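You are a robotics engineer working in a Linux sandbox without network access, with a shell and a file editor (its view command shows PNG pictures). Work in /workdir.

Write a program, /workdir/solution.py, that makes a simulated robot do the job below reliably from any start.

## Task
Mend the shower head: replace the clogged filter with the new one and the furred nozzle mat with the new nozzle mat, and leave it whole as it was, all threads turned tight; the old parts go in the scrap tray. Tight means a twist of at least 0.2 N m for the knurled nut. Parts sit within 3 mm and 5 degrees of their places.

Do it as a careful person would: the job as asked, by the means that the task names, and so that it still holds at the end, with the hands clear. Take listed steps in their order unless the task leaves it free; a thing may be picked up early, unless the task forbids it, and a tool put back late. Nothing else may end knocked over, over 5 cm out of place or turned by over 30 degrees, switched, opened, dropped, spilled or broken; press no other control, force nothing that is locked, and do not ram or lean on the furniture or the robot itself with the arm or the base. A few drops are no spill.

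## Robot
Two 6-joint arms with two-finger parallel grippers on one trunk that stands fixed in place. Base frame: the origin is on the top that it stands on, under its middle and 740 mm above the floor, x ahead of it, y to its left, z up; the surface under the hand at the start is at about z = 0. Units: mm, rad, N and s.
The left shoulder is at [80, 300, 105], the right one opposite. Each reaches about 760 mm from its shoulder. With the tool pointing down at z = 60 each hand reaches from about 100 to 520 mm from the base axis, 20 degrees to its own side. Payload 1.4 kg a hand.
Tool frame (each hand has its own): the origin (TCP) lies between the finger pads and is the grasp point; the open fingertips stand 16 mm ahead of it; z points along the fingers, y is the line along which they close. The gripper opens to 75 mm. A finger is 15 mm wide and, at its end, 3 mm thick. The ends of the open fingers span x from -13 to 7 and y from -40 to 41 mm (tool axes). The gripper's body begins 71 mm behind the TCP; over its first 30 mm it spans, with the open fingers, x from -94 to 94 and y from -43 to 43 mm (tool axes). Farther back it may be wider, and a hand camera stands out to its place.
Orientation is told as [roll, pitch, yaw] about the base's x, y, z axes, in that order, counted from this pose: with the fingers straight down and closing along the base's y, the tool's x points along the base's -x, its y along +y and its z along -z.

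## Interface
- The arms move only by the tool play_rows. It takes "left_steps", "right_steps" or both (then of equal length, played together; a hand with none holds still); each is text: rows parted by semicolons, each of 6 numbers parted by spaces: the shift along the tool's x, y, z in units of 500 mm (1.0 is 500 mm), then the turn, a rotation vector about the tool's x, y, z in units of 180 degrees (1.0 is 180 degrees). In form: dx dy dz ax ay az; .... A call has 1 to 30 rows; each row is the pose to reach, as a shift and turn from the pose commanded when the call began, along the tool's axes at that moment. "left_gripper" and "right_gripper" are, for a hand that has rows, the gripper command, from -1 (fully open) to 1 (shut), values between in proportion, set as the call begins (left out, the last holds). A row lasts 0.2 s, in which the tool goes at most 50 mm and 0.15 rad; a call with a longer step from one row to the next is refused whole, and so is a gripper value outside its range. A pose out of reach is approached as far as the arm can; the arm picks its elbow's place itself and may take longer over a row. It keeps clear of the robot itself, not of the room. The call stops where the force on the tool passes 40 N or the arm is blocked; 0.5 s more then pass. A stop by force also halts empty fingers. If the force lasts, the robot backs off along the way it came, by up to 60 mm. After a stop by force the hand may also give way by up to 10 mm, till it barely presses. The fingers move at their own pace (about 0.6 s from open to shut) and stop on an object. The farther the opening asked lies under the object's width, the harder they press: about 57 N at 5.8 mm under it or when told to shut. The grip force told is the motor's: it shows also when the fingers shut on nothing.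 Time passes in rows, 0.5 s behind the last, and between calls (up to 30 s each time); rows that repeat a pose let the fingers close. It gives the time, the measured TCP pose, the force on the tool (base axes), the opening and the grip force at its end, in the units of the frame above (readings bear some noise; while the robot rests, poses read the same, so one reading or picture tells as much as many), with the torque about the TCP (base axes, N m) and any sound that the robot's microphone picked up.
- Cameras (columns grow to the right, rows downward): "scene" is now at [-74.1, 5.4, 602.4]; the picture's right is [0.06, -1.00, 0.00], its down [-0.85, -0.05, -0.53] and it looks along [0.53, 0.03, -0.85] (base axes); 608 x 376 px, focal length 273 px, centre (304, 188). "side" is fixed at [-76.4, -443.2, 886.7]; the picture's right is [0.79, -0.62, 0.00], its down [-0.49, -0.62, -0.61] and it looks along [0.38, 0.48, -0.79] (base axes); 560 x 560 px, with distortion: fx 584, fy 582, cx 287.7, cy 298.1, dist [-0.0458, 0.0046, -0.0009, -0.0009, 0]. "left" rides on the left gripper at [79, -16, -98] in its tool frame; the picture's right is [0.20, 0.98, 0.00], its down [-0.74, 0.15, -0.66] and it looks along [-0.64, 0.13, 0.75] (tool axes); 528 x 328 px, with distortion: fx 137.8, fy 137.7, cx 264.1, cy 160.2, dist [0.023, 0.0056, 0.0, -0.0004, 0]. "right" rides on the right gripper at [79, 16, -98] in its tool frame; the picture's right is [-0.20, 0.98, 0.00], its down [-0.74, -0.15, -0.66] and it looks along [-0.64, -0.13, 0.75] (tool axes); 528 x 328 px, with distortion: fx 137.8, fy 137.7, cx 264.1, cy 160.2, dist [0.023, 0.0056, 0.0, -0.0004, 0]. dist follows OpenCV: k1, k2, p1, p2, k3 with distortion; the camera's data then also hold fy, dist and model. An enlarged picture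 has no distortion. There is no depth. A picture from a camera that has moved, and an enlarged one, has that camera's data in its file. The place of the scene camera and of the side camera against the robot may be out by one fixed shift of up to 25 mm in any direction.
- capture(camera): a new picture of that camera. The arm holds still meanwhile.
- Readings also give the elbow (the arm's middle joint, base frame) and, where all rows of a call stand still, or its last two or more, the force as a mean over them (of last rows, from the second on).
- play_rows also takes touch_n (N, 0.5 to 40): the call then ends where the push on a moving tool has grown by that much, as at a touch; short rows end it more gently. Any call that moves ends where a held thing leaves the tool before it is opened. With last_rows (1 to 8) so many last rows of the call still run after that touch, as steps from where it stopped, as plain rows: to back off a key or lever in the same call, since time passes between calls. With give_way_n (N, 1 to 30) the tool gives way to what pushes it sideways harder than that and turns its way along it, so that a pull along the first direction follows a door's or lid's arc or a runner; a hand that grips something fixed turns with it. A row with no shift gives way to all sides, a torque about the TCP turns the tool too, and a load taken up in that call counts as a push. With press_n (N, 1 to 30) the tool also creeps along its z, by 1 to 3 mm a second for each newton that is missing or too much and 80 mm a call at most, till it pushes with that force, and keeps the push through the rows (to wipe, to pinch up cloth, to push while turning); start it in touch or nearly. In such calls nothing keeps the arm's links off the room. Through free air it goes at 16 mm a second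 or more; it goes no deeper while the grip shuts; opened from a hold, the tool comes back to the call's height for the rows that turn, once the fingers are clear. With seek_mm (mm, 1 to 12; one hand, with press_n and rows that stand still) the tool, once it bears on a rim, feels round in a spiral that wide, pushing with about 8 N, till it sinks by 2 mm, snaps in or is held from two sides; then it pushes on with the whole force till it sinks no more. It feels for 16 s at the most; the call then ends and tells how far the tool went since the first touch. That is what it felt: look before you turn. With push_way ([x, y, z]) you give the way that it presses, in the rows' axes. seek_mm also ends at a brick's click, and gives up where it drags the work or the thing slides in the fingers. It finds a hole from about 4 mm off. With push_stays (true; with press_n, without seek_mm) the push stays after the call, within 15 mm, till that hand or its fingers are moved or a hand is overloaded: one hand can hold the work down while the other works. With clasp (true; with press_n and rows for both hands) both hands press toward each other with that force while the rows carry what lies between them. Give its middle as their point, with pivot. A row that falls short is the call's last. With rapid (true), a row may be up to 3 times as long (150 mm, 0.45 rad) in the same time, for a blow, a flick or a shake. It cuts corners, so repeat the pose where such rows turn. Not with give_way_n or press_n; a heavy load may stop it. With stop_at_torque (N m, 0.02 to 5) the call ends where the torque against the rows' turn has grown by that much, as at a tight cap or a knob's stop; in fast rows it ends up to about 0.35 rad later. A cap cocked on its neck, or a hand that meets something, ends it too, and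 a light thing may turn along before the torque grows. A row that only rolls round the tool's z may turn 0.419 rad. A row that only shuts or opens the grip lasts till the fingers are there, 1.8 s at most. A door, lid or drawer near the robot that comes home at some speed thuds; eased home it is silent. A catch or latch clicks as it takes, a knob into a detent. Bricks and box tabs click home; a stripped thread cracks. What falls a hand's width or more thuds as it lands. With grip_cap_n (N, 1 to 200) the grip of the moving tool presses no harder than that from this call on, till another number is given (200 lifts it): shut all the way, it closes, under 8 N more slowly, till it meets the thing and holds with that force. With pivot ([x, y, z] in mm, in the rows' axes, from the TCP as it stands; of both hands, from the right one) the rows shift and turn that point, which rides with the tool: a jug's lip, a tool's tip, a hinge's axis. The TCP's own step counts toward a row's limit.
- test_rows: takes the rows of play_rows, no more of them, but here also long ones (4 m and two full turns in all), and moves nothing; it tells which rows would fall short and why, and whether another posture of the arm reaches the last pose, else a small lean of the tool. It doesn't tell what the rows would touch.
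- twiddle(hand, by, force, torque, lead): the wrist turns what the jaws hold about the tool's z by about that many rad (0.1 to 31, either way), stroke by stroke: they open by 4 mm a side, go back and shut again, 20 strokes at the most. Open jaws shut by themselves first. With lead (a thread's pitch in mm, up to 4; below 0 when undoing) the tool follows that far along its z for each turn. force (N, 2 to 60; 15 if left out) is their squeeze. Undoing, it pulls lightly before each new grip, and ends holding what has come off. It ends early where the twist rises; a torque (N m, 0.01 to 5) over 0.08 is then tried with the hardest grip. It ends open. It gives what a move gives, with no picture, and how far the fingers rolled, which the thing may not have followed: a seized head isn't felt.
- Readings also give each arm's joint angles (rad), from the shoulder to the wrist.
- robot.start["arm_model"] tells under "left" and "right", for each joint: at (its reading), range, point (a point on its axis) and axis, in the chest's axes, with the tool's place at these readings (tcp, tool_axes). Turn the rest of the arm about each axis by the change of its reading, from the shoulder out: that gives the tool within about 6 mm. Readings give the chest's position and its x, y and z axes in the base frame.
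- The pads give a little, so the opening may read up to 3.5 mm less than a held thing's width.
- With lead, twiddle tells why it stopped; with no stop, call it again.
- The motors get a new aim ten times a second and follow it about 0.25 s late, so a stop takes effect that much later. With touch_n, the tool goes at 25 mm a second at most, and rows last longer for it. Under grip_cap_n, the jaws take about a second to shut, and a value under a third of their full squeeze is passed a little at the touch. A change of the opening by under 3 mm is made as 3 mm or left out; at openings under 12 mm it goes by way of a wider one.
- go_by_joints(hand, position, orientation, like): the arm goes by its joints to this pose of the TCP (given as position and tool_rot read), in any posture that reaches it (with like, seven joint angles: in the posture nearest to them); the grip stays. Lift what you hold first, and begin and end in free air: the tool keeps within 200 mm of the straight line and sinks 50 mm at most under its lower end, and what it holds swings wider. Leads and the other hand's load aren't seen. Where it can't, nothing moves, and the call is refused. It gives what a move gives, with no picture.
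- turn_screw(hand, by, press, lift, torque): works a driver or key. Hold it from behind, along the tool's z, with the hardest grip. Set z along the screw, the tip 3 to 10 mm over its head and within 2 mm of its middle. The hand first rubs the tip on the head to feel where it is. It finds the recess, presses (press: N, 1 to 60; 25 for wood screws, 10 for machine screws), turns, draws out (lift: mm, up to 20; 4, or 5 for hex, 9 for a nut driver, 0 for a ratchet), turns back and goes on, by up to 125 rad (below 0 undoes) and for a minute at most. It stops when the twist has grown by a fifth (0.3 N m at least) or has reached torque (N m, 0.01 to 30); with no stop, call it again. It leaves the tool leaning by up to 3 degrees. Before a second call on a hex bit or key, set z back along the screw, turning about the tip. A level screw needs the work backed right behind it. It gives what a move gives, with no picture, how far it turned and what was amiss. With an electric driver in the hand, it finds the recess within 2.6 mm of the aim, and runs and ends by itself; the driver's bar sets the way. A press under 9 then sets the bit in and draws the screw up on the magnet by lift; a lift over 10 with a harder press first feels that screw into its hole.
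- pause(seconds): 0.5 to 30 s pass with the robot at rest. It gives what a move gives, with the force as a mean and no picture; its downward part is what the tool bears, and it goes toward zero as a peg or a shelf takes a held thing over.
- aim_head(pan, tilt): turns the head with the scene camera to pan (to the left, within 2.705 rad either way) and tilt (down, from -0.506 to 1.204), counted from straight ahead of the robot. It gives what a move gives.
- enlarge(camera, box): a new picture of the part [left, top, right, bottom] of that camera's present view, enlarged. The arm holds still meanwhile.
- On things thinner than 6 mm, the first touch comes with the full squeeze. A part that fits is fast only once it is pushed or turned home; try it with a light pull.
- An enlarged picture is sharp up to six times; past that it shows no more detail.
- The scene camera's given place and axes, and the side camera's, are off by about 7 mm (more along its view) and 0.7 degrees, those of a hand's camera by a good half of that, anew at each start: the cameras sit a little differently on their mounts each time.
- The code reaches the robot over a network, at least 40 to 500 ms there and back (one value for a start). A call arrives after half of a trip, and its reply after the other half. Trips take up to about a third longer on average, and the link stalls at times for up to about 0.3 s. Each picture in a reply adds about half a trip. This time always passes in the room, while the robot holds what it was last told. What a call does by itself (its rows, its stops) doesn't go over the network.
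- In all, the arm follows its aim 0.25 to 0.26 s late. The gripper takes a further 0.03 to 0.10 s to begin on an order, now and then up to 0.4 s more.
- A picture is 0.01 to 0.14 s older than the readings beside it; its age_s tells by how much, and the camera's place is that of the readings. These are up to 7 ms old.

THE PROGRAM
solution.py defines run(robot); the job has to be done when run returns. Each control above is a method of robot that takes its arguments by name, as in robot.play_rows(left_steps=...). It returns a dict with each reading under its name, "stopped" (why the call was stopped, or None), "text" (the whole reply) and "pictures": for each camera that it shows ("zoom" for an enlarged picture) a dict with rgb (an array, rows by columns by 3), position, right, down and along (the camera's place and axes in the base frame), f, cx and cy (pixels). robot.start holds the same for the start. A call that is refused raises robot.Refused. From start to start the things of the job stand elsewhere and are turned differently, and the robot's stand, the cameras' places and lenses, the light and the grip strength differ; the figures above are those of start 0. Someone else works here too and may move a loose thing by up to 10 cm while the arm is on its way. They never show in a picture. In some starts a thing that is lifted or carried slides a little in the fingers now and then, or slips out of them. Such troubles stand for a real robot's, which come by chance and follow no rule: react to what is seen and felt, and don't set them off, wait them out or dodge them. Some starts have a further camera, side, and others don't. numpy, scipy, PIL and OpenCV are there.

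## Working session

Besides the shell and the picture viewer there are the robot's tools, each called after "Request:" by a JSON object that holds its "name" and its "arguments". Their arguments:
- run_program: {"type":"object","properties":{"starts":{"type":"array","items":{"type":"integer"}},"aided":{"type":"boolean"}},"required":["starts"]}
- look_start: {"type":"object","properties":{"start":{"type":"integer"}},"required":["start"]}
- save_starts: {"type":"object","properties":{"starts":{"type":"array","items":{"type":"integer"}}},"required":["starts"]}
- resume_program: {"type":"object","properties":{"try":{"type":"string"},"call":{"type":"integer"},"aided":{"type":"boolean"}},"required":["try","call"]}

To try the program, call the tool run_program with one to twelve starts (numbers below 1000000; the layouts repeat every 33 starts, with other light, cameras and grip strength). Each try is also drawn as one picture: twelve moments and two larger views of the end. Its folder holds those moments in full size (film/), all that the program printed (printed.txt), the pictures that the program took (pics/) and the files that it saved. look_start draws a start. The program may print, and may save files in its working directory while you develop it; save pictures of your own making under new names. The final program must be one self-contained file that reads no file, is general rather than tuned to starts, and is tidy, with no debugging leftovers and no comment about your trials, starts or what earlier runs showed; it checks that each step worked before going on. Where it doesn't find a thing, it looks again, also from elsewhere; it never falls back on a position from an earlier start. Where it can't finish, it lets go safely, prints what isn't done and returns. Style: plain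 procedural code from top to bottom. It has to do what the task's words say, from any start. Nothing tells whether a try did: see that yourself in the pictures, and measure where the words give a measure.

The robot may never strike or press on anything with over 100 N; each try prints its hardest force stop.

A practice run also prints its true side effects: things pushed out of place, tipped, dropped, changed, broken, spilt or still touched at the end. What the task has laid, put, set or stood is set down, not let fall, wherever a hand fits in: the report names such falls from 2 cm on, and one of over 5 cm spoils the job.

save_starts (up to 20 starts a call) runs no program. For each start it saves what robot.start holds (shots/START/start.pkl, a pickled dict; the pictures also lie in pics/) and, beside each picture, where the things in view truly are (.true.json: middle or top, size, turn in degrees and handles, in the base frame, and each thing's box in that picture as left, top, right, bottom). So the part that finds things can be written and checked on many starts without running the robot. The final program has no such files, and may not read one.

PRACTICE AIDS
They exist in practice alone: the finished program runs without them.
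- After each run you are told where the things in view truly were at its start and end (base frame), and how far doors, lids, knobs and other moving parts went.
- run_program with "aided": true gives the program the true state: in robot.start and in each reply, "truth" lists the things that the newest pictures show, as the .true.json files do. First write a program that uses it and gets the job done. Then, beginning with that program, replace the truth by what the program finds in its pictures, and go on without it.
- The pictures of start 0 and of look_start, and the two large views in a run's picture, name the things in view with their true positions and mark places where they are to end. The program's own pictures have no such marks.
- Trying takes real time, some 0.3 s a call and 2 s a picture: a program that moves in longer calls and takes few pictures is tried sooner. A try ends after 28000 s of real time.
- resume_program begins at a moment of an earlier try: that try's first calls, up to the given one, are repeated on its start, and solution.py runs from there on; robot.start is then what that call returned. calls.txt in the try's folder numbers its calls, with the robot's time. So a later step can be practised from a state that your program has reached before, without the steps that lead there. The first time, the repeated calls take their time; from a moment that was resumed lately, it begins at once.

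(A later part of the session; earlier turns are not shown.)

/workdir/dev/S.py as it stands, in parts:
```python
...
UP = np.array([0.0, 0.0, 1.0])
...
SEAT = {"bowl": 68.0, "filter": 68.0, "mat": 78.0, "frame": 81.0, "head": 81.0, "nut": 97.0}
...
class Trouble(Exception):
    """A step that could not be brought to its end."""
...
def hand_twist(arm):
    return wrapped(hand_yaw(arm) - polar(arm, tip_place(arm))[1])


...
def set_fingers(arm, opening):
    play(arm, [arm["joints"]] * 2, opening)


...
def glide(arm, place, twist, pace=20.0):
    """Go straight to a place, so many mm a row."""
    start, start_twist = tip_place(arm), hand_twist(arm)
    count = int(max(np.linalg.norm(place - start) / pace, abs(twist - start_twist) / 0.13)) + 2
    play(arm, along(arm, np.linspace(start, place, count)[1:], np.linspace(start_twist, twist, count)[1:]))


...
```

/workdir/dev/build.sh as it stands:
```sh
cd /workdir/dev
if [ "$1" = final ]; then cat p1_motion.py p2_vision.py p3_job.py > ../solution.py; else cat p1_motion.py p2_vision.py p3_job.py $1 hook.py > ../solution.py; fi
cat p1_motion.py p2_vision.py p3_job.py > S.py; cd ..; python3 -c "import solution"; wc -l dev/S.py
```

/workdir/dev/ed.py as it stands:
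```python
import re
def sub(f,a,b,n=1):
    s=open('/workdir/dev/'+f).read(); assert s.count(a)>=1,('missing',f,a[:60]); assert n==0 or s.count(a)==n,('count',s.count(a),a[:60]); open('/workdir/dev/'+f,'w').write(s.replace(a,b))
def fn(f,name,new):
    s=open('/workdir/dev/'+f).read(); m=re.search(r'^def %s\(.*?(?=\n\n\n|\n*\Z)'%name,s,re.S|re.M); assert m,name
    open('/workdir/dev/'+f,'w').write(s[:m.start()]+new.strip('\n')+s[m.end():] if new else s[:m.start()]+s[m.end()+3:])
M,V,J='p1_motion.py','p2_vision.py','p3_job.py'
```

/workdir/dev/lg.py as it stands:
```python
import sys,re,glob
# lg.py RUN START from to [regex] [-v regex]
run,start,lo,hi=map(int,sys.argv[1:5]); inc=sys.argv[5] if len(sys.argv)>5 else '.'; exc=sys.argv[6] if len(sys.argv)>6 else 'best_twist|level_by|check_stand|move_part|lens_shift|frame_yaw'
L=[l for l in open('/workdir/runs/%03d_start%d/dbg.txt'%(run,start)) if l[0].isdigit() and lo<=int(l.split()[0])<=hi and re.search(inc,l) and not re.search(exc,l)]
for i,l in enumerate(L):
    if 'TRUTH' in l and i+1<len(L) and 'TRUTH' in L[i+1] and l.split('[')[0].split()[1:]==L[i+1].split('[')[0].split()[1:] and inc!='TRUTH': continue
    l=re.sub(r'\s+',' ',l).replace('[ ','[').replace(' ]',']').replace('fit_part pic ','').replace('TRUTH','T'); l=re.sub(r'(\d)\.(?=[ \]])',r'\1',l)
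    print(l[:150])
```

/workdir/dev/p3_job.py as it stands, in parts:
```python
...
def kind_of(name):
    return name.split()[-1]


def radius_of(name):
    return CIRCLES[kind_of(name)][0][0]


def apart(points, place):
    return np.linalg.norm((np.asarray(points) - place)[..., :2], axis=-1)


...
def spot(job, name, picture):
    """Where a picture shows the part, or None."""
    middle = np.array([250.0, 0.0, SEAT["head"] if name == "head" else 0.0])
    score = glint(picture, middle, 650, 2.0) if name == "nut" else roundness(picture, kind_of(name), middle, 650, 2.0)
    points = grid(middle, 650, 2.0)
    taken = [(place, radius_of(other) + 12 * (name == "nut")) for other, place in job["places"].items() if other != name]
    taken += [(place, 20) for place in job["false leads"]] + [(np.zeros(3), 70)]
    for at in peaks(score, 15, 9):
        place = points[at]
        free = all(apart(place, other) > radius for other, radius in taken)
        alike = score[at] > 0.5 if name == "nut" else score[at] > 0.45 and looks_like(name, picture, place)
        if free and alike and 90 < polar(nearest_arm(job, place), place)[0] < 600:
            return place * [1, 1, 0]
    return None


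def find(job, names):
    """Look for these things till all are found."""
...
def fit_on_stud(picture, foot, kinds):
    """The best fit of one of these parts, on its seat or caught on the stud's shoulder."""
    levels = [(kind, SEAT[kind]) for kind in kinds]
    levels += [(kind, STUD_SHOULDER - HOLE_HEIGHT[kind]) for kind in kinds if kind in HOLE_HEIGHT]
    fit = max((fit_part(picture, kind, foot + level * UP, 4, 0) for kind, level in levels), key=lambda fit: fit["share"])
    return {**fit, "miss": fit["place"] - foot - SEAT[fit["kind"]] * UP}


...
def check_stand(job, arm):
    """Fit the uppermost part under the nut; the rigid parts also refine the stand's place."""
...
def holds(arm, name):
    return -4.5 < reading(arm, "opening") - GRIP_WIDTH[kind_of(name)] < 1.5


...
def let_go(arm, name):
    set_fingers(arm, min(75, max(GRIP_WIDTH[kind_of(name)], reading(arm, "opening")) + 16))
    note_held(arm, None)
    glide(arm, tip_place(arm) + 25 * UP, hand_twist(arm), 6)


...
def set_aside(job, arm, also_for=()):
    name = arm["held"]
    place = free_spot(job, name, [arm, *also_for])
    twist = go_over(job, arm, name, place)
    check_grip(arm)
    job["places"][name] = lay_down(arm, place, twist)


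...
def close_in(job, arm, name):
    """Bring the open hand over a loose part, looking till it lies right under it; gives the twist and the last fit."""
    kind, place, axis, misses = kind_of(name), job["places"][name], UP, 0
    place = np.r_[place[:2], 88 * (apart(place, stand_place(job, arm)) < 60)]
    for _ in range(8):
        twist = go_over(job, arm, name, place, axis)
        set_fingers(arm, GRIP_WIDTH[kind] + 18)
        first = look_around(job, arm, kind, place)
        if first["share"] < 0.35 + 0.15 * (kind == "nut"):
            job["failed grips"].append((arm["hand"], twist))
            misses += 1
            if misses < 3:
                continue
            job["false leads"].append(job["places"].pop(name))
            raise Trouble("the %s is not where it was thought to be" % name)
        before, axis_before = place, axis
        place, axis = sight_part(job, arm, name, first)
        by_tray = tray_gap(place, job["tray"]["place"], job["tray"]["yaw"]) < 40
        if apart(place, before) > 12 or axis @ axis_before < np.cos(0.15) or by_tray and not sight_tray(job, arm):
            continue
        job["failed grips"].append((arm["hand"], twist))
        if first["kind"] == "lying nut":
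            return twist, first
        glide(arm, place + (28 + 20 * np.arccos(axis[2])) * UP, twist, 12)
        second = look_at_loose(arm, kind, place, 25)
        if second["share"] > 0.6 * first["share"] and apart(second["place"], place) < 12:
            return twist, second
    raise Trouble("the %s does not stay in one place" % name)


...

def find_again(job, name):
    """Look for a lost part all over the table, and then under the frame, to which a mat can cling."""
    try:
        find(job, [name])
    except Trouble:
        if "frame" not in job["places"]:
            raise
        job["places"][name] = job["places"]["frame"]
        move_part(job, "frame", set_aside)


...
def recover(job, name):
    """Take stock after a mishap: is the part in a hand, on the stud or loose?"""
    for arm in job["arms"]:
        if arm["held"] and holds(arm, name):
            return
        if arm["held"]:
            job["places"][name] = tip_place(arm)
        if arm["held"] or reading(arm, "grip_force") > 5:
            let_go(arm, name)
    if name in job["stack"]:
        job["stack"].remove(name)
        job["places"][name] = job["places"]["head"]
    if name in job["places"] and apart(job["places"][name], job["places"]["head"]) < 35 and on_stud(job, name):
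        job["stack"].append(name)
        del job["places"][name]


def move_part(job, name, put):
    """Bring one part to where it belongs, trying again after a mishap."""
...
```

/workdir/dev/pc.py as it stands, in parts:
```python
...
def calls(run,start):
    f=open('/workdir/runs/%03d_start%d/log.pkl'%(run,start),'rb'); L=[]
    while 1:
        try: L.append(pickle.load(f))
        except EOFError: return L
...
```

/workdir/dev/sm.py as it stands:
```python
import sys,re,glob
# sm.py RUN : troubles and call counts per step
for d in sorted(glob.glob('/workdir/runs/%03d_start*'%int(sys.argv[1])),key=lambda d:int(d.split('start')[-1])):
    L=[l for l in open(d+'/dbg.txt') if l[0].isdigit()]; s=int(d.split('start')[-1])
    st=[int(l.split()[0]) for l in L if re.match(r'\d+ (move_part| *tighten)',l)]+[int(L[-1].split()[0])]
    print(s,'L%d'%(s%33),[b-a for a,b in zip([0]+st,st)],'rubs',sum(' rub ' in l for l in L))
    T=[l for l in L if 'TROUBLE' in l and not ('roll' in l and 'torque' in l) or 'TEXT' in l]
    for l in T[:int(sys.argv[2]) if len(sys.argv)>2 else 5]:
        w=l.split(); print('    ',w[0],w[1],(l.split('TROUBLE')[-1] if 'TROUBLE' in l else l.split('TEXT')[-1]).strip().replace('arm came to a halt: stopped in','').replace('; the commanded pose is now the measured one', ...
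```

```bash
cd /workdir/dev && python3 sm.py 34 8 | cut -c1-200; python3 lg.py 34 71 140 330 "" "rated|settle|spot |knurled" | cut -c1-150 | head -120
```

```text
3 L3 [32, 111, 35, 32, 32, 46, 43, 43, 33, 66] rubs 2
4 L4 [46, 119, 37, 39, 33, 44, 45, 34, 31, 71] rubs 1
28 L28 [60, 117, 37, 31, 34, 48, 83, 34, 31, 68] rubs 3
60 L27 [46, 112, 31, 39, 31, 78, 40, 40, 33, 68] rubs 3
61 L28 [32, 118, 38, 35, 32, 47, 88, 37, 31, 69] rubs 2
71 L5 [32, 113, 49, 380] rubs 0
     155 take_off the right  row 9 (right hand): the held thing left the tool
     207 grasp the fingers did not get the old mat
     255 pick_up the old mat does not stay in one place
     298 pick_up the old mat does not stay in one place
     341 pick_up the old mat does not stay in one place
     390 grasp the fingers do not get down beside the old mat
     433 pick_up the old mat does not stay in one place
     476 pick_up the old mat does not stay in one place
73 L7 [32, 111, 36, 34, 32, 60, 87, 45, 32, 70] rubs 5
74 L8 [32, 118, 39, 33, 32, 94, 88, 45, 44, 71] rubs 4
75 L9 [39, 110, 37, 39, 34, 50, 42, 40, 32, 67] rubs 4
76 L10 [32, 113, 35, 30, 33, 80, 84, 42, 32, 65] rubs 3
77 L11 [39, 112, 34, 35, 33, 46, 43, 37, 32, 72] rubs 2
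78 L12 [46, 117, 40, 33, 33, 46, 41, 37, 33, 72] rubs 1
143 sink R [236 -240 18] -0.44 -30.00 -> -3.45 at[236.4 -239.3 -3.2] F[1 -0 2] Tz0.02 o25.7 g55 
145 move_part frame set_aside 
145 choose_taker R frame -> R 
145 take_off R frame 
145 check_stand R 
148 bowl [287.4 -112.7 66.7] 4 0 -> fit[291.7 -116.2 64.6] tilt[0.2 0.2] 0.41 
148 mat [287.4 -112.7 76.7] 4 0 -> fit[291.3 -108.5 77.1] tilt[-0.9 4.6] 0.34 
148 frame [287.4 -112.7 79.7] 4 0 -> fit[286.9 -112 79.8] tilt[0.1 -0.1] 0.74 
148 mat [287.4 -112.7 95.7] 4 0 -> fit[283.6 -107.9 96] tilt[3.6 -1.7] 0.42 
148 frame [287.4 -112.7 83.7] 4 0 -> fit[286.9 -112 79.8] tilt[0.1 -0.1] 0.76 
154 T face frame [278, -111, 89, -95, 0] 
154 grasp R frame [287.1 -112.4 88.2] -1.20 -> at[287.4 -112.2 87.6] F[-1 1 0] Tz0.01 o32.7 g55 
155 T face frame [278, -110, 89, -95, 0] 
155 STOPPED stopped in row 9 (right hand): the held thing left the tool; the commanded pose is now the measured one 
155 take_off R frame TROUBLE the right arm came to a halt: stopped in row 9 (right hand): the held thing left the tool; the commanded pose is now the 
155 recover frame 
157 check_stand R 
160 bowl [287.1 -112.4 66.7] 4 0 -> fit[291.9 -117.1 64.2] tilt[0.2 0.2] 0.42 
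160 mat [287.1 -112.4 76.7] 4 0 -> fit[283.7 -114.2 76.1] tilt[1 -2] 0.36 
160 frame [287.1 -112.4 79.7] 4 0 -> fit[287 -112.7 79.5] tilt[-0.1 -0] 0.72 
160 mat [287.1 -112.4 95.7] 4 0 -> fit[283.7 -108.5 95.8] tilt[3.7 -0.4] 0.38 
160 frame [287.1 -112.4 83.7] 4 0 -> fit[287.1 -112.8 79.4] tilt[-0.1 -0.1] 0.72 
160 choose_taker R frame -> R 
160 take_off R frame 
160 check_stand R 
163 bowl [287.1 -112.5 66.7] 4 0 -> fit[291.7 -116.8 64.4] tilt[0.4 0.1] 0.41 
163 mat [287.1 -112.5 76.7] 4 0 -> fit[283.5 -116.7 74.3] tilt[5.1 -4.3] 0.38 
163 frame [287.1 -112.5 79.7] 4 0 -> fit[286.9 -112.6 79.5] tilt[0 -0.2] 0.74 
163 mat [287.1 -112.5 95.7] 4 0 -> fit[283.6 -108.3 95.8] tilt[3.6 -0.6] 0.40 
163 frame [287.1 -112.5 83.7] 4 0 -> fit[286.9 -112.6 79.6] tilt[0 -0.2] 0.73 
169 T face frame [278, -111, 89, -95, 0] 
169 grasp R frame [287 -112.5 88.1] -1.20 -> at[287.1 -112.2 88.3] F[-0 1 -1] Tz0.02 o32.7 g55 
170 T face frame [278, -110, 109, -95, 0] 
170 T furred nozzle mat [278, -110, 105, -95, 0] 
171 T face frame [278, -111, 111, -95, 0] 
171 T furred nozzle mat [278, -111, 107, -95, 0] 
173 T face frame [278, -110, 115, -95, 0] 
173 T furred nozzle mat [278, -110, 112, -95, 0] 
174 T face frame [277, -111, 116, -95, 0] 
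174 T furred nozzle mat [277, -111, 112, -95, 0] 
175 T face frame [278, -111, 120, -95, 0] 
175 T furred nozzle mat [278, -110, 116, -95, 0] 
176 T face frame [277, -111, 121, -95, 0] 
176 T furred nozzle mat [277, -111, 117, -95, 0] 
177 T face frame [278, -110, 141, -95, 0] 
177 T furred nozzle mat [278, -110, 137, -95, 0] 
177 set_aside R 
180 T face frame [87, -489, 68, 146, 1] 
180 T furred nozzle mat [87, -490, 64, 146, 1] 
181 T face frame [43, -504, 51, 134, 2] 
181 T furred nozzle mat [43, -504, 48, 134, 2] 
181 go_over R frame [48 -508 0] -> -1.17 
182 frame [45.9 -505.9 44.7] 12 8 -> fit[46.4 -505.6 44.2] tilt[0.6 0.4] 0.74 
182 frame_yaw fit[46.4 -505.6 44.2] tilt[0.6 0.4] 0.74 -> 1.77 
182 check_grip R -> tip[1.1 -0.1 25] lean[0.1 -0] spin261.9 
183 T face frame [42, -504, 26, 134, 1] 
183 T furred nozzle mat [42, -504, 22, 134, 1] 
184 T face frame [42, -504, 23, 134, 1] 
184 T furred nozzle mat [42, -504, 8, 134, 0] 
188 T face frame [42, -505, 12, 134, 1] 
188 T furred nozzle mat [42, -504, 7, 134, 0] 
190 T face frame [42, -505, 11, 134, 0] 
192 sink R [48 -508 18] -1.17 -30.00 -> 3.00 at[46.1 -507.4 3.6] F[0 1 0] Tz0.01 o32.7 g55 
193 T furred nozzle mat [42, -504, 8, 134, 0] 
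194 move_part old mat scrap 
194 choose_taker R old mat -> R 
194 take_off R old mat 
194 check_stand R 
198 T clogged filter [277, -110, 73, -96, 0] 
198 bowl [287 -112.5 66.6] 4 0 -> fit[286.6 -112 66.7] tilt[-0.2 0.1] 0.82 
198 mat [287 -112.5 76.6] 4 0 -> fit[285.9 -111.1 75.7] tilt[-0.7 -0] 0.68 
198 frame [287 -112.5 79.6] 4 0 -> fit[282 -108 82.5] tilt[0.1 0.4] 0.41 
198 mat [287 -112.5 95.6] 4 0 -> fit[285.3 -112.2 97.6] tilt[-0.9 1.6] 0.17 
198 frame [287 -112.5 83.6] 4 0 -> fit[282.5 -108.4 83.4] tilt[-2.7 -2.6] 0.33 
198 filter [287 -112.5 66.6] 4 0 -> fit[285.7 -111.2 68.5] tilt[0.5 1.2] 0.60 
198 filter [287 -112.5 95.6] 4 0 -> fit[287.8 -112.8 89.3] tilt[-3.1 -4.8] 0.30 
207 grasp R old mat [286.9 -112.3 82.2] -1.20 TROUBLE the fingers did not get the old mat 
207 recover old mat 
207 check_stand R 
210 bowl [286.9 -112.3 66.7] 4 0 -> fit[286.6 -112.1 66.8] tilt[-0.1 0.1] 0.82 
210 mat [286.9 -112.3 76.7] 4 0 -> fit[285.8 -111 69.3] tilt[-1.8 -2.4] 0.52 
210 frame [286.9 -112.3 79.7] 4 0 -> fit[282 -108.1 82.5] tilt[0.1 0.2] 0.40 
210 mat [286.9 -112.3 95.7] 4 0 -> fit[286.7 -113.3 92.4] tilt[-5.2 0.1] 0.25 
210 frame [286.9 -112.3 83.7] 4 0 -> fit[282 -108.1 82.5] tilt[0.1 0.2] 0.41 
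210 filter [286.9 -112.3 66.7] 4 0 -> fit[285.8 -111.4 68.7] tilt[0.2 1.2] 0.62 
210 filter [286.9 -112.3 95.7] 4 0 -> fit[286.2 -108 101.9] tilt[-2.7 2.4] 0.26 
210 choose_taker R old mat -> R 
210 pick_up R old mat 
212 go_over R old mat [285.9 -112.3 88] [0 0 1] -> -0.73 
214 mat [285.9 -112.3 4] 60 20 -> fit[293.9 -115.4 -2.4] tilt[0.1 -1.1] 0.37 
214 mat [285.9 -112.3 4] 60 42.00 ASKEW -> fit[281.8 -111.2 60.6] tilt[-11.2 -44.9] 0.66 
215 mat [286.2 -111.9 86.7] 60 20 -> fit[287.4 -112.2 76.2] tilt[0.2 4.3] 0.61 
215 level_by R fit[281.8 -111.2 60.6] tilt[-11.2 -44.9] 0.66 0.00 -> [281.8 -111.2 60.6] [-1.7 0.5] 
217 go_over R old mat [281.8 -111.2 60.6] [-0.7 0.2 0.7] -> -0.89 
219 mat [281.8 -111.2 4] 60 20 -> fit[297.3 -115.8 32.9] tilt[1.2 2.8] 0.34 
219 mat [281.8 -111.2 4] 60 42.00 ASKEW -> fit[297.8 -108.1 62.6] tilt[1.4 -5] 0.47 
220 mat [286.4 -112 86.7] 60 20 -> fit[285.9 -110.1 76.7] tilt[0.8 -0.4] 0.74 
220 level_by R fit[297.8 -108.1 62.6] tilt[1.4 -5] 0.47 0.00 -> [297.8 -108.1 62.6] [-1.7 0.5] 
222 go_over R old mat [297.8 -108.1 62.6] [-0.1 -0 1] -> -0.86 
224 mat [297.8 -108.1 4] 60 20 -> fit[294.5 -120 3.3] tilt[1.1 -0.5] 0.32 
224 mat [297.8 -108.1 4] 60 42.00 ASKEW -> fit[281.7 -109.1 60.7] tilt[-21.4 -47.5] 0.66 
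225 mat [286.4 -111.9 86.7] 60 20 -> fit[286.1 -110.9 76.5] tilt[0.1 1.1] 0.58 
225 level_by R fit[281.7 -109.1 60.7] tilt[-21.4 -47.5] 0.66 0.00 -> [281.7 -109.1 60.7] [-1.7 0.5] 
227 go_over R old mat [281.7 -109.1 60.7] [-0.7 0.3 0.6] -> -1.10 
229 mat [281.7 -109.1 4] 60 20 -> fit[308.2 -139.9 20.5] tilt[-3.2 -0.8] 0.36 
229 mat [281.7 -109.1 4] 60 42.00 ASKEW -> fit[287.2 -104.1 79.5] tilt[-30.8 -31.1] 0.43 
230 mat [286.7 -112.2 86.7] 60 20 -> fit[294 -114.1 67.5] tilt[0.8 -0.4] 0.75 
230 level_by R fit[287.2 -104.1 79.5] tilt[-30.8 -31.1] 0.43 0.00 -> [287.2 -104.1 79.5] [-1.7 0.5] 
232 go_over R old mat [287.2 -104.1 79.5] [-0.5 0.5 0.7] -> -1.43 
234 mat [287.2 -104.1 4] 60 20 -> fit[344.4 -145.3 22.1] tilt[-1.8 -1.7] 0.40 
234 mat [287.2 -104.1 4] 60 42.00 ASKEW -> fit[306.7 -123.9 57.6] tilt[-3.9 -8.3] 0.45 
235 mat [287 -112.5 86.8] 60 20 -> fit[293.6 -117.3 70.2] tilt[1.2 -0.8] 0.75 
235 level_by R fit[306.7 -123.9 57.6] tilt[-3.9 -8.3] 0.45 0.00 -> [306.7 -123.9 57.6] [-1.7 0.5] 
239 go_over R old mat [306.7 -123.9 57.6] [-0.1 0.1 1] -> -1.31 
241 mat [306.7 -123.9 4] 60 20 -> fit[283.7 -129.2 8.6] tilt[0.2 0.6] 0.34 
241 mat [306.7 -123.9 4] 60 42.00 ASKEW -> fit[283.8 -107.5 63.5] tilt[-38 -30.1] 0.58 
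242 mat [286.9 -112.4 86.7] 60 20 -> fit[287.6 -110.3 75.8] tilt[-0.2 -0.5] 0.68 
242 level_by R fit[283.8 -107.5 63.5] tilt[-38 -30.1] 0.58 0.00 -> [283.8 -107.5 63.5] [-1.7 0.5] 
244 go_over R old mat [283.8 -107.5 63.5] [-0.5 0.6 0.7] -> -1.53 
246 mat [283.8 -107.5 4] 60 20 -> fit[344.6 -149.3 21.1] tilt[-2.3 -2.5] 0.42 
```

View /workdir/runs/034_start71/film.png

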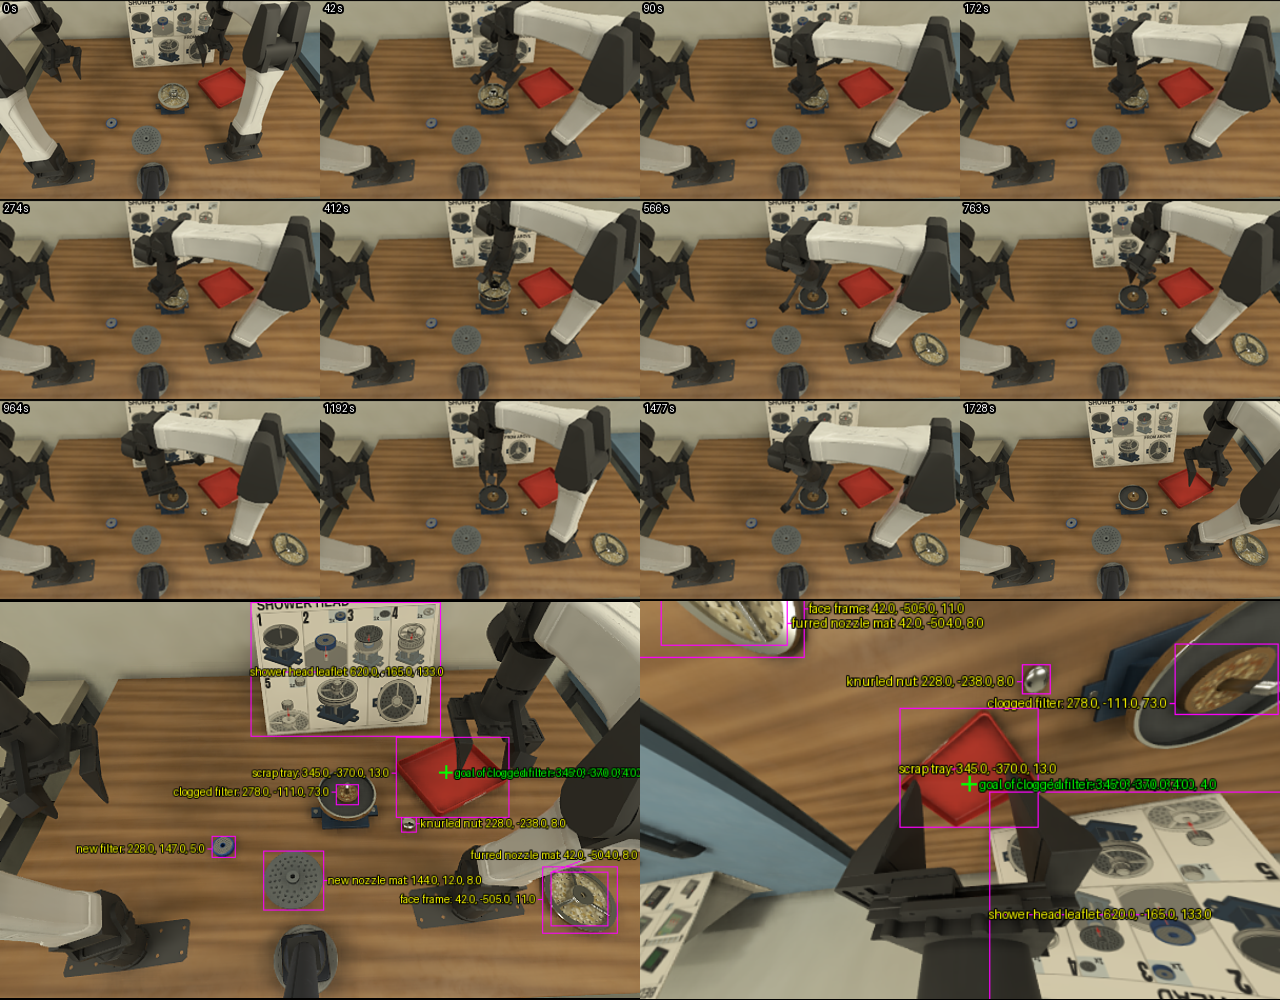

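```bash
cd /workdir/dev && cat > t52.py <<'EOF'
import glob,re,os,numpy as np
n=0
for d in sorted(glob.glob('/workdir/runs/0[123]*_start*')):
    if not os.path.exists(d+'/dbg.txt'): continue
    s=open(d+'/dbg.txt').read()
    m=re.search(r'move_part +frame set_aside(.*?)move_part +old mat',s,re.S)
    if not m or 'TRUTH' not in s: continue
    n+=1
    z=[(int(x[1]),x[2][:2],eval(x[3])[2]) for x in re.finditer(r'(\d+) +TRUTH (furred|face)[a-z ]* (\[.*\])',m[1])]
    if any(k=='fu' and h>88 for _,k,h in z):
        T={int(x[1]):float(x[2]) for x in re.finditer(r'^\s*(\d+)\D+?([\d.]+) ?s',open(d+'/calls.txt').read(),re.M)}
        print(d[-12:],' '.join('%d%s%d'%(c,'m' if k=='fu' else 'F',h) for c,k,h in z)[:330])
print(n)
EOF
python3 t52.py; sed -n 168,186p ../runs/034_start71/calls.txt | cut -c1-90
```

```text
/020_start39 175F125 175m112 176m111 177m111 178F115 178m111 180F31 181F26 182F25 183F22 184F20 185F20 187F8
/023_start17 167F89 167m85 168F107 168m97 169F112 169m86 170F111 171F112 172F114 173F118 174F117 175F121 176F122 177F142 180F51 182F24 183F22 184F19 185F16 186F13 187F10 188F9 189F8
/023_start19 170F111 170m107 171F110 171m107 172F110 172m107 173F110 173m106 174F109 174m105 175F113 175m110 176F115 176m103 177F121 177m86 178F121 179F142 182F49 184F24 185F22 186F20 187F17 188F14 189F11 190F9 193F8
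/024_start31 158F89 158m85 159F112 159m86 160F111 161F110 162F113 163F114 164F118 165F117 166F118 167F122 168F123 169F123 170F128 171F89 171m85 186F89 186m85 187F110 187m106 188F109 188m106 189F110 189m107 190F111 190m108 191F112 191m108 192F114 192m110 193F116 193m109 194F119 194m112 195F122 195m116 196F142 196m135 199F52 199m45 201F27 201m
/024_start32 160m85 161F89 161m85 162F109 162m100 163m86 164F114 165F116 166F118 167F122 168F123 169F143 172F71 173F45 175F24 176F22 177F18 178F15 179F13 180F10 181F9 182F9 184F8
/028_start46 155m85 156F89 156m85 157F109 157m106 158F111 158m101 159F110 159m100 160F111 160m100 161F113 161m86 162F118 163F117 164F121 165F123 166F122 167F122 168F121 169F142 172F47 173F47 174F22 175F18 176F15 177F12 178F9 179F8
s/028_start9 154F108 154m105 155F110 155m100 156F110 156m86 157F114 158F116 159F120 160F122 161F141 164F147 166F27 167F24 168F21 169F19 170F16 171F12 172F9 176F8
s/033_start4 159m85 161F108 161m99 162F108 162m98 163F113 163m86 164F117 165F119 166F116 167F120 168F121 169F138 172F195 174F32 175F29 176F26 177F23 178F20 179F16 180F14 181F10 182F9 185F8
s/034_start4 174m85 175F89 175m85 176F108 176m104 177F110 177m100 178F112 178m86 179F116 180F118 181F117 182F121 183F121 184F123 185F140 188F200 190F32 191F29 192F25 193F23 194F19 195F17 196F14 197F11 198F9 201F8
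/034_start71 154F89 155F89 169F89 170F109 170m105 171F111 171m107 173F115 173m112 174F116 174m112 175F120 175m116 176F121 176m117 177F141 177m137 180F68 180m64 181F51 181m48 183F26 183m22 184F23 184m8 185F20 186F17 187F14 188F12 188m7 190F11 193m8
/034_start74 161F109 161m103 162F111 162m101 163F111 163m86 164F113 165F115 166F118 167F118 168F117 169F121 170F122 171F123 172F140 175F130 176F147 178F28 179F25 180F23 181F19 182F16 183F14 184F10 185F10 188F8
/034_start78 174F89 174m85 175F108 175m105 176F111 176m107 177F109 177m106 178F112 178m108 179F116 179m103 180F115 180m103 181F116 181m86 182F116 183F119 184F123 185F122 186F139 189F122 191F31 192F27 193F25 194F22 195F20 196F16 197F13 198F10 199F9 202F8
72
168 391.4 s play_rows
169 392.9 s play_rows
170 395.3 s play_rows
171 398.2 s play_rows
172 401.1 s play_rows
173 402.6 s play_rows
174 405.5 s play_rows
175 407.0 s play_rows
176 409.9 s play_rows
177 412.3 s play_rows
178 412.6 s capture
179 413.3 s test_rows
180 420.2 s play_rows
181 422.2 s play_rows
182 422.5 s enlarge
183 424.4 s play_rows
184 426.0 s play_rows
185 427.4 s play_rows
186 428.8 s play_rows
```

```bash
cd /workdir/dev && cat > e13.py <<'EOF'
from ed import *
fn(J,'find_again','''
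def find_again(job, name):
    """Look for a lost part; a mat may have clung to the frame, which then has to be lifted off it."""
    find(job, [name])
    places = job["places"]
    if kind_of(name) == "mat" and "frame" in places and apart(places[name], places["frame"]) < 45:
        places[name] = places["frame"]
        move_part(job, "frame", set_aside)
''')
sub(J,'''    taken = [(place, radius_of(other) + 12 * (name == "nut")) for other, place in job["places"].items() if other != name]
''','''    taken = [(place, radius_of(other) + 12 * (name == "nut")) for other, place in job["places"].items()
             if other != name and (kind_of(name), other) != ("mat", "frame")]
''')
sub(J,'''            if misses < 3:
                continue
            job["false leads"].append(job["places"].pop(name))
            raise Trouble("the %s is not where it was thought to be" % name)
''','''            if misses == 3:
                break
            continue
''')
sub(J,'''    raise Trouble("the %s does not stay in one place" % name)''','''    job["false leads"].append(job["places"].pop(name))
    raise Trouble("the %s is not where it was thought to be" % name)''')
fn(J,'on_stud','''
def on_stud(arm, name, fit):
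    """Whether the part is the uppermost on the stud: the nut by feel, the others by a fit of the stand."""
    if name != "nut":
        return fit["kind"] == kind_of(name) and fit["share"] > (0.4 if fit["kind"] == "filter" else 0.55)
    glide(arm, fit["foot"] + (SEAT["nut"] + 9) * UP, hand_twist(arm), 5)
    set_fingers(arm, 18)
    felt = holds(arm, name)
    let_go(arm, name)
    return felt
''')
sub(J,'''return {**fit, "miss": fit["place"]''','''return {**fit, "foot": foot, "miss": fit["place"]''')
sub(J,'''    if name in job["places"] and apart(job["places"][name], job["places"]["head"]) < 35 and on_stud(job, name):
        job["stack"].append(name)
        del job["places"][name]
''','''    if name in job["places"] and apart(job["places"][name], job["places"]["head"]) < 35:
        fit = check_stand(job, job["main"])
        if on_stud(job["main"], name, fit):
            job["stack"].append(name)
        if name in job["stack"] or (kind_of(name), fit["kind"]) == ("mat", "filter"):
            del job["places"][name]
''')
EOF
python3 e13.py && sh build.sh
```

```text
1500 dev/S.py
```

Request:
{"name": "run_program", "arguments": {"starts": [71,79,80,81,82,83,84,85,87,89,90,91], "aided": true}}

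```text
start 71: the program ran to its end; ended at 1171 s after 526 calls; force stops 0; side effects: none; picture: runs/035_start71/film.png
truly, at the start (base frame, mm): new filter middle [228.0, 147.0, 5.0], turned -35.0 degrees; new nozzle mat middle [144.0, 12.0, 8.0], turned -29.0 degrees; face frame middle [278.0, -110.0, 89.0], turned -95.0 degrees; knurled nut middle [278.0, -110.0, 105.0], turned -95.0 degrees; furred nozzle mat middle [278.0, -110.0, 85.0], turned -95.0 degrees; scrap tray top [345.0, -370.0, 4.0], turned -70.0 degrees; scrap tray middle [345.0, -370.0, 13.0], turned -70.0 degrees; shower head leaflet middle [620.0, -165.0, 133.0], turned -92.0 degrees
truly, at the end (base frame, mm): new filter middle [278.0, -110.0, 73.0], turned -157.0 degrees; new nozzle mat middle [278.0, -110.0, 85.0], turned -95.0 degrees; face frame middle [278.0, -111.0, 89.0], turned -95.0 degrees; knurled nut middle [278.0, -110.0, 105.0], turned 124.0 degrees; clogged filter middle [324.0, -313.0, 9.0], turned -136.0 degrees; furred nozzle mat middle [351.0, -396.0, 12.0], turned -150.0 degrees; scrap tray top [345.0, -370.0, 4.0], turned -70.0 degrees; scrap tray middle [345.0, -370.0, 13.0], turned -70.0 degrees; shower head leaflet middle [620.0, -165.0, 133.0], turned -92.0 degrees
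The shower head is mended.

start 79: the program ran to its end; ended at 1118 s after 494 calls; force stops 0; side effects: none; picture: runs/035_start79/film.png
truly, at the start (base frame, mm): new filter middle [244.0, -75.0, 5.0], turned 122.0 degrees; new nozzle mat middle [251.0, -330.0, 8.0], turned 31.0 degrees; face frame middle [347.0, -217.0, 89.0], turned -44.0 degrees; knurled nut middle [347.0, -217.0, 105.0], turned -44.0 degrees; furred nozzle mat middle [347.0, -217.0, 85.0], turned -44.0 degrees; scrap tray top [477.0, -463.0, 4.0], turned -21.0 degrees; scrap tray middle [477.0, -463.0, 13.0], turned -21.0 degrees; shower head leaflet middle [513.0, -61.0, 133.0], turned -43.0 degrees
truly, at the end (base frame, mm): new filter middle [347.0, -217.0, 73.0], turned -27.0 degrees; new nozzle mat middle [346.0, -217.0, 85.0], turned 75.0 degrees; face frame middle [347.0, -218.0, 89.0], turned -43.0 degrees; knurled nut middle [347.0, -217.0, 105.0], turned 152.0 degrees; clogged filter middle [418.0, -440.0, 9.0], turned -15.0 degrees; furred nozzle mat middle [500.0, -473.0, 12.0], turned -81.0 degrees; scrap tray top [477.0, -463.0, 4.0], turned -21.0 degrees; scrap tray middle [477.0, -463.0, 13.0], turned -21.0 degrees; shower head leaflet middle [513.0, -61.0, 133.0], turned -43.0 degrees
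The shower head is mended.

start 80: the program ran to its end; ended at 1159 s after 530 calls; force stops 0; side effects: none; picture: runs/035_start80/film.png
truly, at the start (base frame, mm): new filter middle [154.0, 211.0, 5.0], turned 99.0 degrees; new nozzle mat middle [317.0, 47.0, 8.0], turned 162.0 degrees; face frame middle [272.0, -103.0, 89.0], turned -95.0 degrees; knurled nut middle [272.0, -103.0, 105.0], turned -95.0 degrees; furred nozzle mat middle [272.0, -103.0, 85.0], turned -95.0 degrees; scrap tray top [382.0, -270.0, 4.0], turned -103.0 degrees; scrap tray middle [382.0, -270.0, 13.0], turned -103.0 degrees; shower head leaflet middle [634.0, -67.0, 133.0], turned -100.0 degrees
truly, at the end (base frame, mm): new filter middle [272.0, -102.0, 73.0], turned 60.0 degrees; new nozzle mat middle [273.0, -102.0, 85.0], turned 144.0 degrees; face frame middle [272.0, -103.0, 89.0], turned -96.0 degrees; knurled nut middle [272.0, -103.0, 105.0], turned 1.0 degrees; clogged filter middle [370.0, -330.0, 9.0], turned 1.0 degrees; furred nozzle mat middle [384.0, -246.0, 12.0], turned -126.0 degrees; scrap tray top [382.0, -270.0, 4.0], turned -103.0 degrees; scrap tray middle [382.0, -270.0, 13.0], turned -103.0 degrees
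The shower head is mended.

start 81: the program ran to its end; ended at 1023 s after 534 calls; force stops 0; side effects: none; picture: runs/035_start81/film.png
truly, at the start (base frame, mm): new filter middle [380.0, -105.0, 5.0], turned -36.0 degrees; new nozzle mat middle [184.0, 72.0, 8.0], turned -129.0 degrees; face frame middle [298.0, -171.0, 89.0], turned -85.0 degrees; knurled nut middle [298.0, -171.0, 105.0], turned -85.0 degrees; furred nozzle mat middle [298.0, -171.0, 85.0], turned -85.0 degrees; scrap tray top [236.0, -403.0, 4.0], turned -96.0 degrees; scrap tray middle [236.0, -403.0, 13.0], turned -96.0 degrees; shower head leaflet middle [643.0, -129.0, 133.0], turned -80.0 degrees
truly, at the end (base frame, mm): new filter middle [298.0, -171.0, 73.0], turned -83.0 degrees; new nozzle mat middle [298.0, -171.0, 85.0], turned -145.0 degrees; face frame middle [297.0, -171.0, 89.0], turned -85.0 degrees; knurled nut middle [298.0, -171.0, 105.0], turned 110.0 degrees; clogged filter middle [229.0, -469.0, 9.0], turned 22.0 degrees; furred nozzle mat middle [239.0, -378.0, 12.0], turned -133.0 degrees; scrap tray top [236.0, -403.0, 4.0], turned -96.0 degrees; scrap tray middle [236.0, -403.0, 13.0], turned -96.0 degrees
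The shower head is mended.

start 82: the program ran to its end; ended at 1162 s after 534 calls; force stops 0; side effects: none; picture: runs/035_start82/film.png
truly, at the start (base frame, mm): new filter middle [245.0, 47.0, 5.0], turned 132.0 degrees; new nozzle mat middle [425.0, 269.0, 8.0], turned -42.0 degrees; face frame middle [289.0, -63.0, 89.0], turned -91.0 degrees; knurled nut middle [289.0, -63.0, 105.0], turned -91.0 degrees; furred nozzle mat middle [289.0, -63.0, 85.0], turned -91.0 degrees; scrap tray top [272.0, -328.0, 4.0], turned -75.0 degrees; scrap tray middle [272.0, -328.0, 13.0], turned -75.0 degrees; shower head leaflet middle [521.0, -147.0, 133.0], turned -94.0 degrees
truly, at the end (base frame, mm): new filter middle [289.0, -63.0, 73.0], turned -44.0 degrees; new nozzle mat middle [289.0, -63.0, 85.0], turned 149.0 degrees; face frame middle [289.0, -63.0, 89.0], turned -91.0 degrees; knurled nut middle [289.0, -63.0, 105.0], turned 109.0 degrees; clogged filter middle [284.0, -391.0, 9.0], turned 18.0 degrees; furred nozzle mat middle [266.0, -303.0, 12.0], turned -137.0 degrees; scrap tray top [272.0, -328.0, 4.0], turned -75.0 degrees; scrap tray middle [272.0, -328.0, 13.0], turned -75.0 degrees; shower head leaflet middle [521.0, -147.0, 133.0], turned -94.0 degrees
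The shower head is mended.

start 83: the program ran to its end; ended at 986 s after 486 calls; force stops 0; side effects: none; picture: runs/035_start83/film.png
truly, at the start (base frame, mm): new filter middle [189.0, -124.0, 5.0], turned 142.0 degrees; new nozzle mat middle [170.0, 49.0, 8.0], turned -108.0 degrees; face frame middle [301.0, -123.0, 89.0], turned -43.0 degrees; knurled nut middle [301.0, -123.0, 105.0], turned -43.0 degrees; furred nozzle mat middle [301.0, -123.0, 85.0], turned -43.0 degrees; scrap tray top [466.0, -351.0, 4.0], turned -23.0 degrees; scrap tray middle [466.0, -351.0, 13.0], turned -23.0 degrees; shower head leaflet middle [589.0, 4.0, 133.0], turned -55.0 degrees
truly, at the end (base frame, mm): new filter middle [301.0, -123.0, 73.0], turned -29.0 degrees; new nozzle mat middle [302.0, -123.0, 86.0], turned -164.0 degrees; face frame middle [301.0, -123.0, 89.0], turned -44.0 degrees; knurled nut middle [301.0, -123.0, 105.0], turned -100.0 degrees; clogged filter middle [405.0, -324.0, 9.0], turned -41.0 degrees; furred nozzle mat middle [485.0, -359.0, 12.0], turned -85.0 degrees; scrap tray top [465.0, -351.0, 4.0], turned -23.0 degrees; scrap tray middle [465.0, -351.0, 13.0], turned -23.0 degrees
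The shower head is mended.

start 84: the program ran to its end; ended at 1082 s after 490 calls; force stops 0; side effects: none; picture: runs/035_start84/film.png
truly, at the start (base frame, mm): new filter middle [78.0, 92.0, 5.0], turned -157.0 degrees; new nozzle mat middle [279.0, 286.0, 8.0], turned 79.0 degrees; face frame middle [274.0, 81.0, 89.0], turned -93.0 degrees; knurled nut middle [274.0, 81.0, 105.0], turned -93.0 degrees; furred nozzle mat middle [274.0, 81.0, 85.0], turned -93.0 degrees; scrap tray top [239.0, -162.0, 4.0], turned -74.0 degrees; shower head leaflet middle [528.0, 175.0, 133.0], turned -84.0 degrees; scrap tray middle [239.0, -162.0, 13.0], turned -74.0 degrees
truly, at the end (base frame, mm): new filter middle [274.0, 81.0, 73.0], turned -132.0 degrees; new nozzle mat middle [274.0, 80.0, 85.0], turned 28.0 degrees; face frame middle [274.0, 80.0, 89.0], turned -92.0 degrees; knurled nut middle [274.0, 81.0, 105.0], turned -47.0 degrees; clogged filter middle [222.0, -101.0, 9.0], turned -140.0 degrees; furred nozzle mat middle [245.0, -186.0, 12.0], turned -118.0 degrees; scrap tray top [238.0, -162.0, 4.0], turned -74.0 degrees; scrap tray middle [238.0, -162.0, 13.0], turned -74.0 degrees; shower head leaflet middle [528.0, 175.0, 133.0], turned -84.0 degrees
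The shower head is mended.

start 85: the program ran to its end; ended at 1109 s after 537 calls; force stops 0; side effects: none; picture: runs/035_start85/film.png
truly, at the start (base frame, mm): new filter middle [195.0, -9.0, 5.0], turned 69.0 degrees; new nozzle mat middle [391.0, 135.0, 8.0], turned -41.0 degrees; face frame middle [298.0, -37.0, 89.0], turned -85.0 degrees; knurled nut middle [298.0, -37.0, 105.0], turned -85.0 degrees; furred nozzle mat middle [298.0, -37.0, 85.0], turned -85.0 degrees; scrap tray top [233.0, -220.0, 4.0], turned -54.0 degrees; scrap tray middle [233.0, -220.0, 13.0], turned -54.0 degrees; shower head leaflet middle [669.0, -47.0, 133.0], turned -87.0 degrees
truly, at the end (base frame, mm): new filter middle [298.0, -37.0, 73.0], turned -76.0 degrees; new nozzle mat middle [298.0, -36.0, 85.0], turned -85.0 degrees; face frame middle [298.0, -37.0, 89.0], turned -85.0 degrees; knurled nut middle [298.0, -37.0, 105.0], turned 41.0 degrees; clogged filter middle [270.0, -268.0, 9.0], turned 49.0 degrees; furred nozzle mat middle [221.0, -201.0, 12.0], turned -98.0 degrees; scrap tray top [233.0, -220.0, 4.0], turned -54.0 degrees; scrap tray middle [233.0, -220.0, 13.0], turned -54.0 degrees
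The shower head is mended.

start 87: the program ran to its end; ended at 1209 s after 576 calls; force stops 0; side effects: none; picture: runs/035_start87/film.png
truly, at the start (base frame, mm): new filter middle [101.0, 6.0, 5.0], turned 70.0 degrees; new nozzle mat middle [226.0, 204.0, 8.0], turned -154.0 degrees; face frame middle [266.0, -64.0, 89.0], turned -88.0 degrees; knurled nut middle [266.0, -64.0, 105.0], turned -88.0 degrees; furred nozzle mat middle [266.0, -64.0, 85.0], turned -88.0 degrees; scrap tray top [249.0, -347.0, 4.0], turned -120.0 degrees; scrap tray middle [249.0, -347.0, 13.0], turned -120.0 degrees; shower head leaflet middle [609.0, 45.0, 133.0], turned -96.0 degrees
truly, at the end (base frame, mm): new filter middle [266.0, -64.0, 73.0], turned 1.0 degrees; new nozzle mat middle [267.0, -64.0, 85.0], turned 151.0 degrees; face frame middle [267.0, -64.0, 89.0], turned -89.0 degrees; knurled nut middle [266.0, -64.0, 105.0], turned 38.0 degrees; clogged filter middle [279.0, -296.0, 9.0], turned -175.0 degrees; furred nozzle mat middle [235.0, -369.0, 12.0], turned -156.0 degrees; scrap tray top [249.0, -347.0, 4.0], turned -120.0 degrees; scrap tray middle [249.0, -347.0, 13.0], turned -120.0 degrees
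The shower head is mended.

start 89: the program ran to its end; ended at 1120 s after 581 calls; force stops 0; side effects: none; picture: runs/035_start89/film.png
truly, at the start (base frame, mm): new filter middle [166.0, 106.0, 5.0], turned 142.0 degrees; new nozzle mat middle [404.0, 181.0, 8.0], turned 45.0 degrees; face frame middle [273.0, 61.0, 89.0], turned -85.0 degrees; knurled nut middle [273.0, 61.0, 105.0], turned -85.0 degrees; furred nozzle mat middle [273.0, 61.0, 85.0], turned -85.0 degrees; scrap tray top [229.0, -147.0, 4.0], turned -46.0 degrees; scrap tray middle [229.0, -147.0, 13.0], turned -46.0 degrees; shower head leaflet middle [635.0, -43.0, 133.0], turned -88.0 degrees
truly, at the end (base frame, mm): new filter middle [273.0, 61.0, 73.0], turned 135.0 degrees; new nozzle mat middle [273.0, 61.0, 85.0], turned 34.0 degrees; face frame middle [273.0, 61.0, 89.0], turned -85.0 degrees; knurled nut middle [273.0, 61.0, 105.0], turned -53.0 degrees; clogged filter middle [187.0, -104.0, 9.0], turned -113.0 degrees; furred nozzle mat middle [244.0, -162.0, 12.0], turned -107.0 degrees; scrap tray top [229.0, -147.0, 4.0], turned -46.0 degrees; scrap tray middle [229.0, -147.0, 13.0], turned -46.0 degrees
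The shower head is mended.

start 90: the program ran to its end; ended at 1080 s after 564 calls; force stops 0; side effects: none; picture: runs/035_start90/film.png
truly, at the start (base frame, mm): new filter middle [376.0, 149.0, 5.0], turned -102.0 degrees; new nozzle mat middle [196.0, 201.0, 8.0], turned 108.0 degrees; face frame middle [256.0, -111.0, 89.0], turned -96.0 degrees; knurled nut middle [256.0, -111.0, 105.0], turned -96.0 degrees; furred nozzle mat middle [256.0, -111.0, 85.0], turned -96.0 degrees; scrap tray top [249.0, -347.0, 4.0], turned -106.0 degrees; scrap tray middle [249.0, -347.0, 13.0], turned -106.0 degrees; shower head leaflet middle [594.0, -85.0, 133.0], turned -95.0 degrees
truly, at the end (base frame, mm): new filter middle [256.0, -112.0, 73.0], turned 179.0 degrees; new nozzle mat middle [256.0, -112.0, 85.0], turned -36.0 degrees; face frame middle [256.0, -112.0, 89.0], turned -96.0 degrees; knurled nut middle [256.0, -111.0, 105.0], turned 96.0 degrees; clogged filter middle [266.0, -287.0, 9.0], turned -173.0 degrees; furred nozzle mat middle [242.0, -371.0, 12.0], turned -155.0 degrees; scrap tray top [249.0, -347.0, 4.0], turned -106.0 degrees; scrap tray middle [249.0, -347.0, 13.0], turned -106.0 degrees; shower head leaflet middle [594.0, -85.0, 133.0], turned -95.0 degrees
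The shower head is mended.

start 91: the program ran to its end; ended at 1189 s after 583 calls; force stops 0; side effects: none; picture: runs/035_start91/film.png
truly, at the start (base frame, mm): new filter middle [181.0, -35.0, 5.0], turned -82.0 degrees; new nozzle mat middle [286.0, 146.0, 8.0], turned -24.0 degrees; face frame middle [298.0, -70.0, 89.0], turned -91.0 degrees; knurled nut middle [298.0, -70.0, 105.0], turned -91.0 degrees; furred nozzle mat middle [298.0, -70.0, 85.0], turned -91.0 degrees; scrap tray top [302.0, -292.0, 4.0], turned -102.0 degrees; scrap tray middle [302.0, -292.0, 13.0], turned -102.0 degrees; shower head leaflet middle [573.0, 30.0, 133.0], turned -92.0 degrees
truly, at the end (base frame, mm): new filter middle [298.0, -70.0, 73.0], turned -176.0 degrees; new nozzle mat middle [298.0, -70.0, 85.0], turned -151.0 degrees; face frame middle [298.0, -70.0, 89.0], turned -91.0 degrees; knurled nut middle [298.0, -70.0, 105.0], turned 82.0 degrees; clogged filter middle [311.0, -229.0, 9.0], turned -160.0 degrees; furred nozzle mat middle [295.0, -318.0, 12.0], turned -141.0 degrees; scrap tray top [302.0, -292.0, 4.0], turned -102.0 degrees; scrap tray middle [302.0, -292.0, 13.0], turned -102.0 degrees; shower head leaflet middle [573.0, 30.0, 133.0], turned -92.0 degrees
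The shower head is mended.
```

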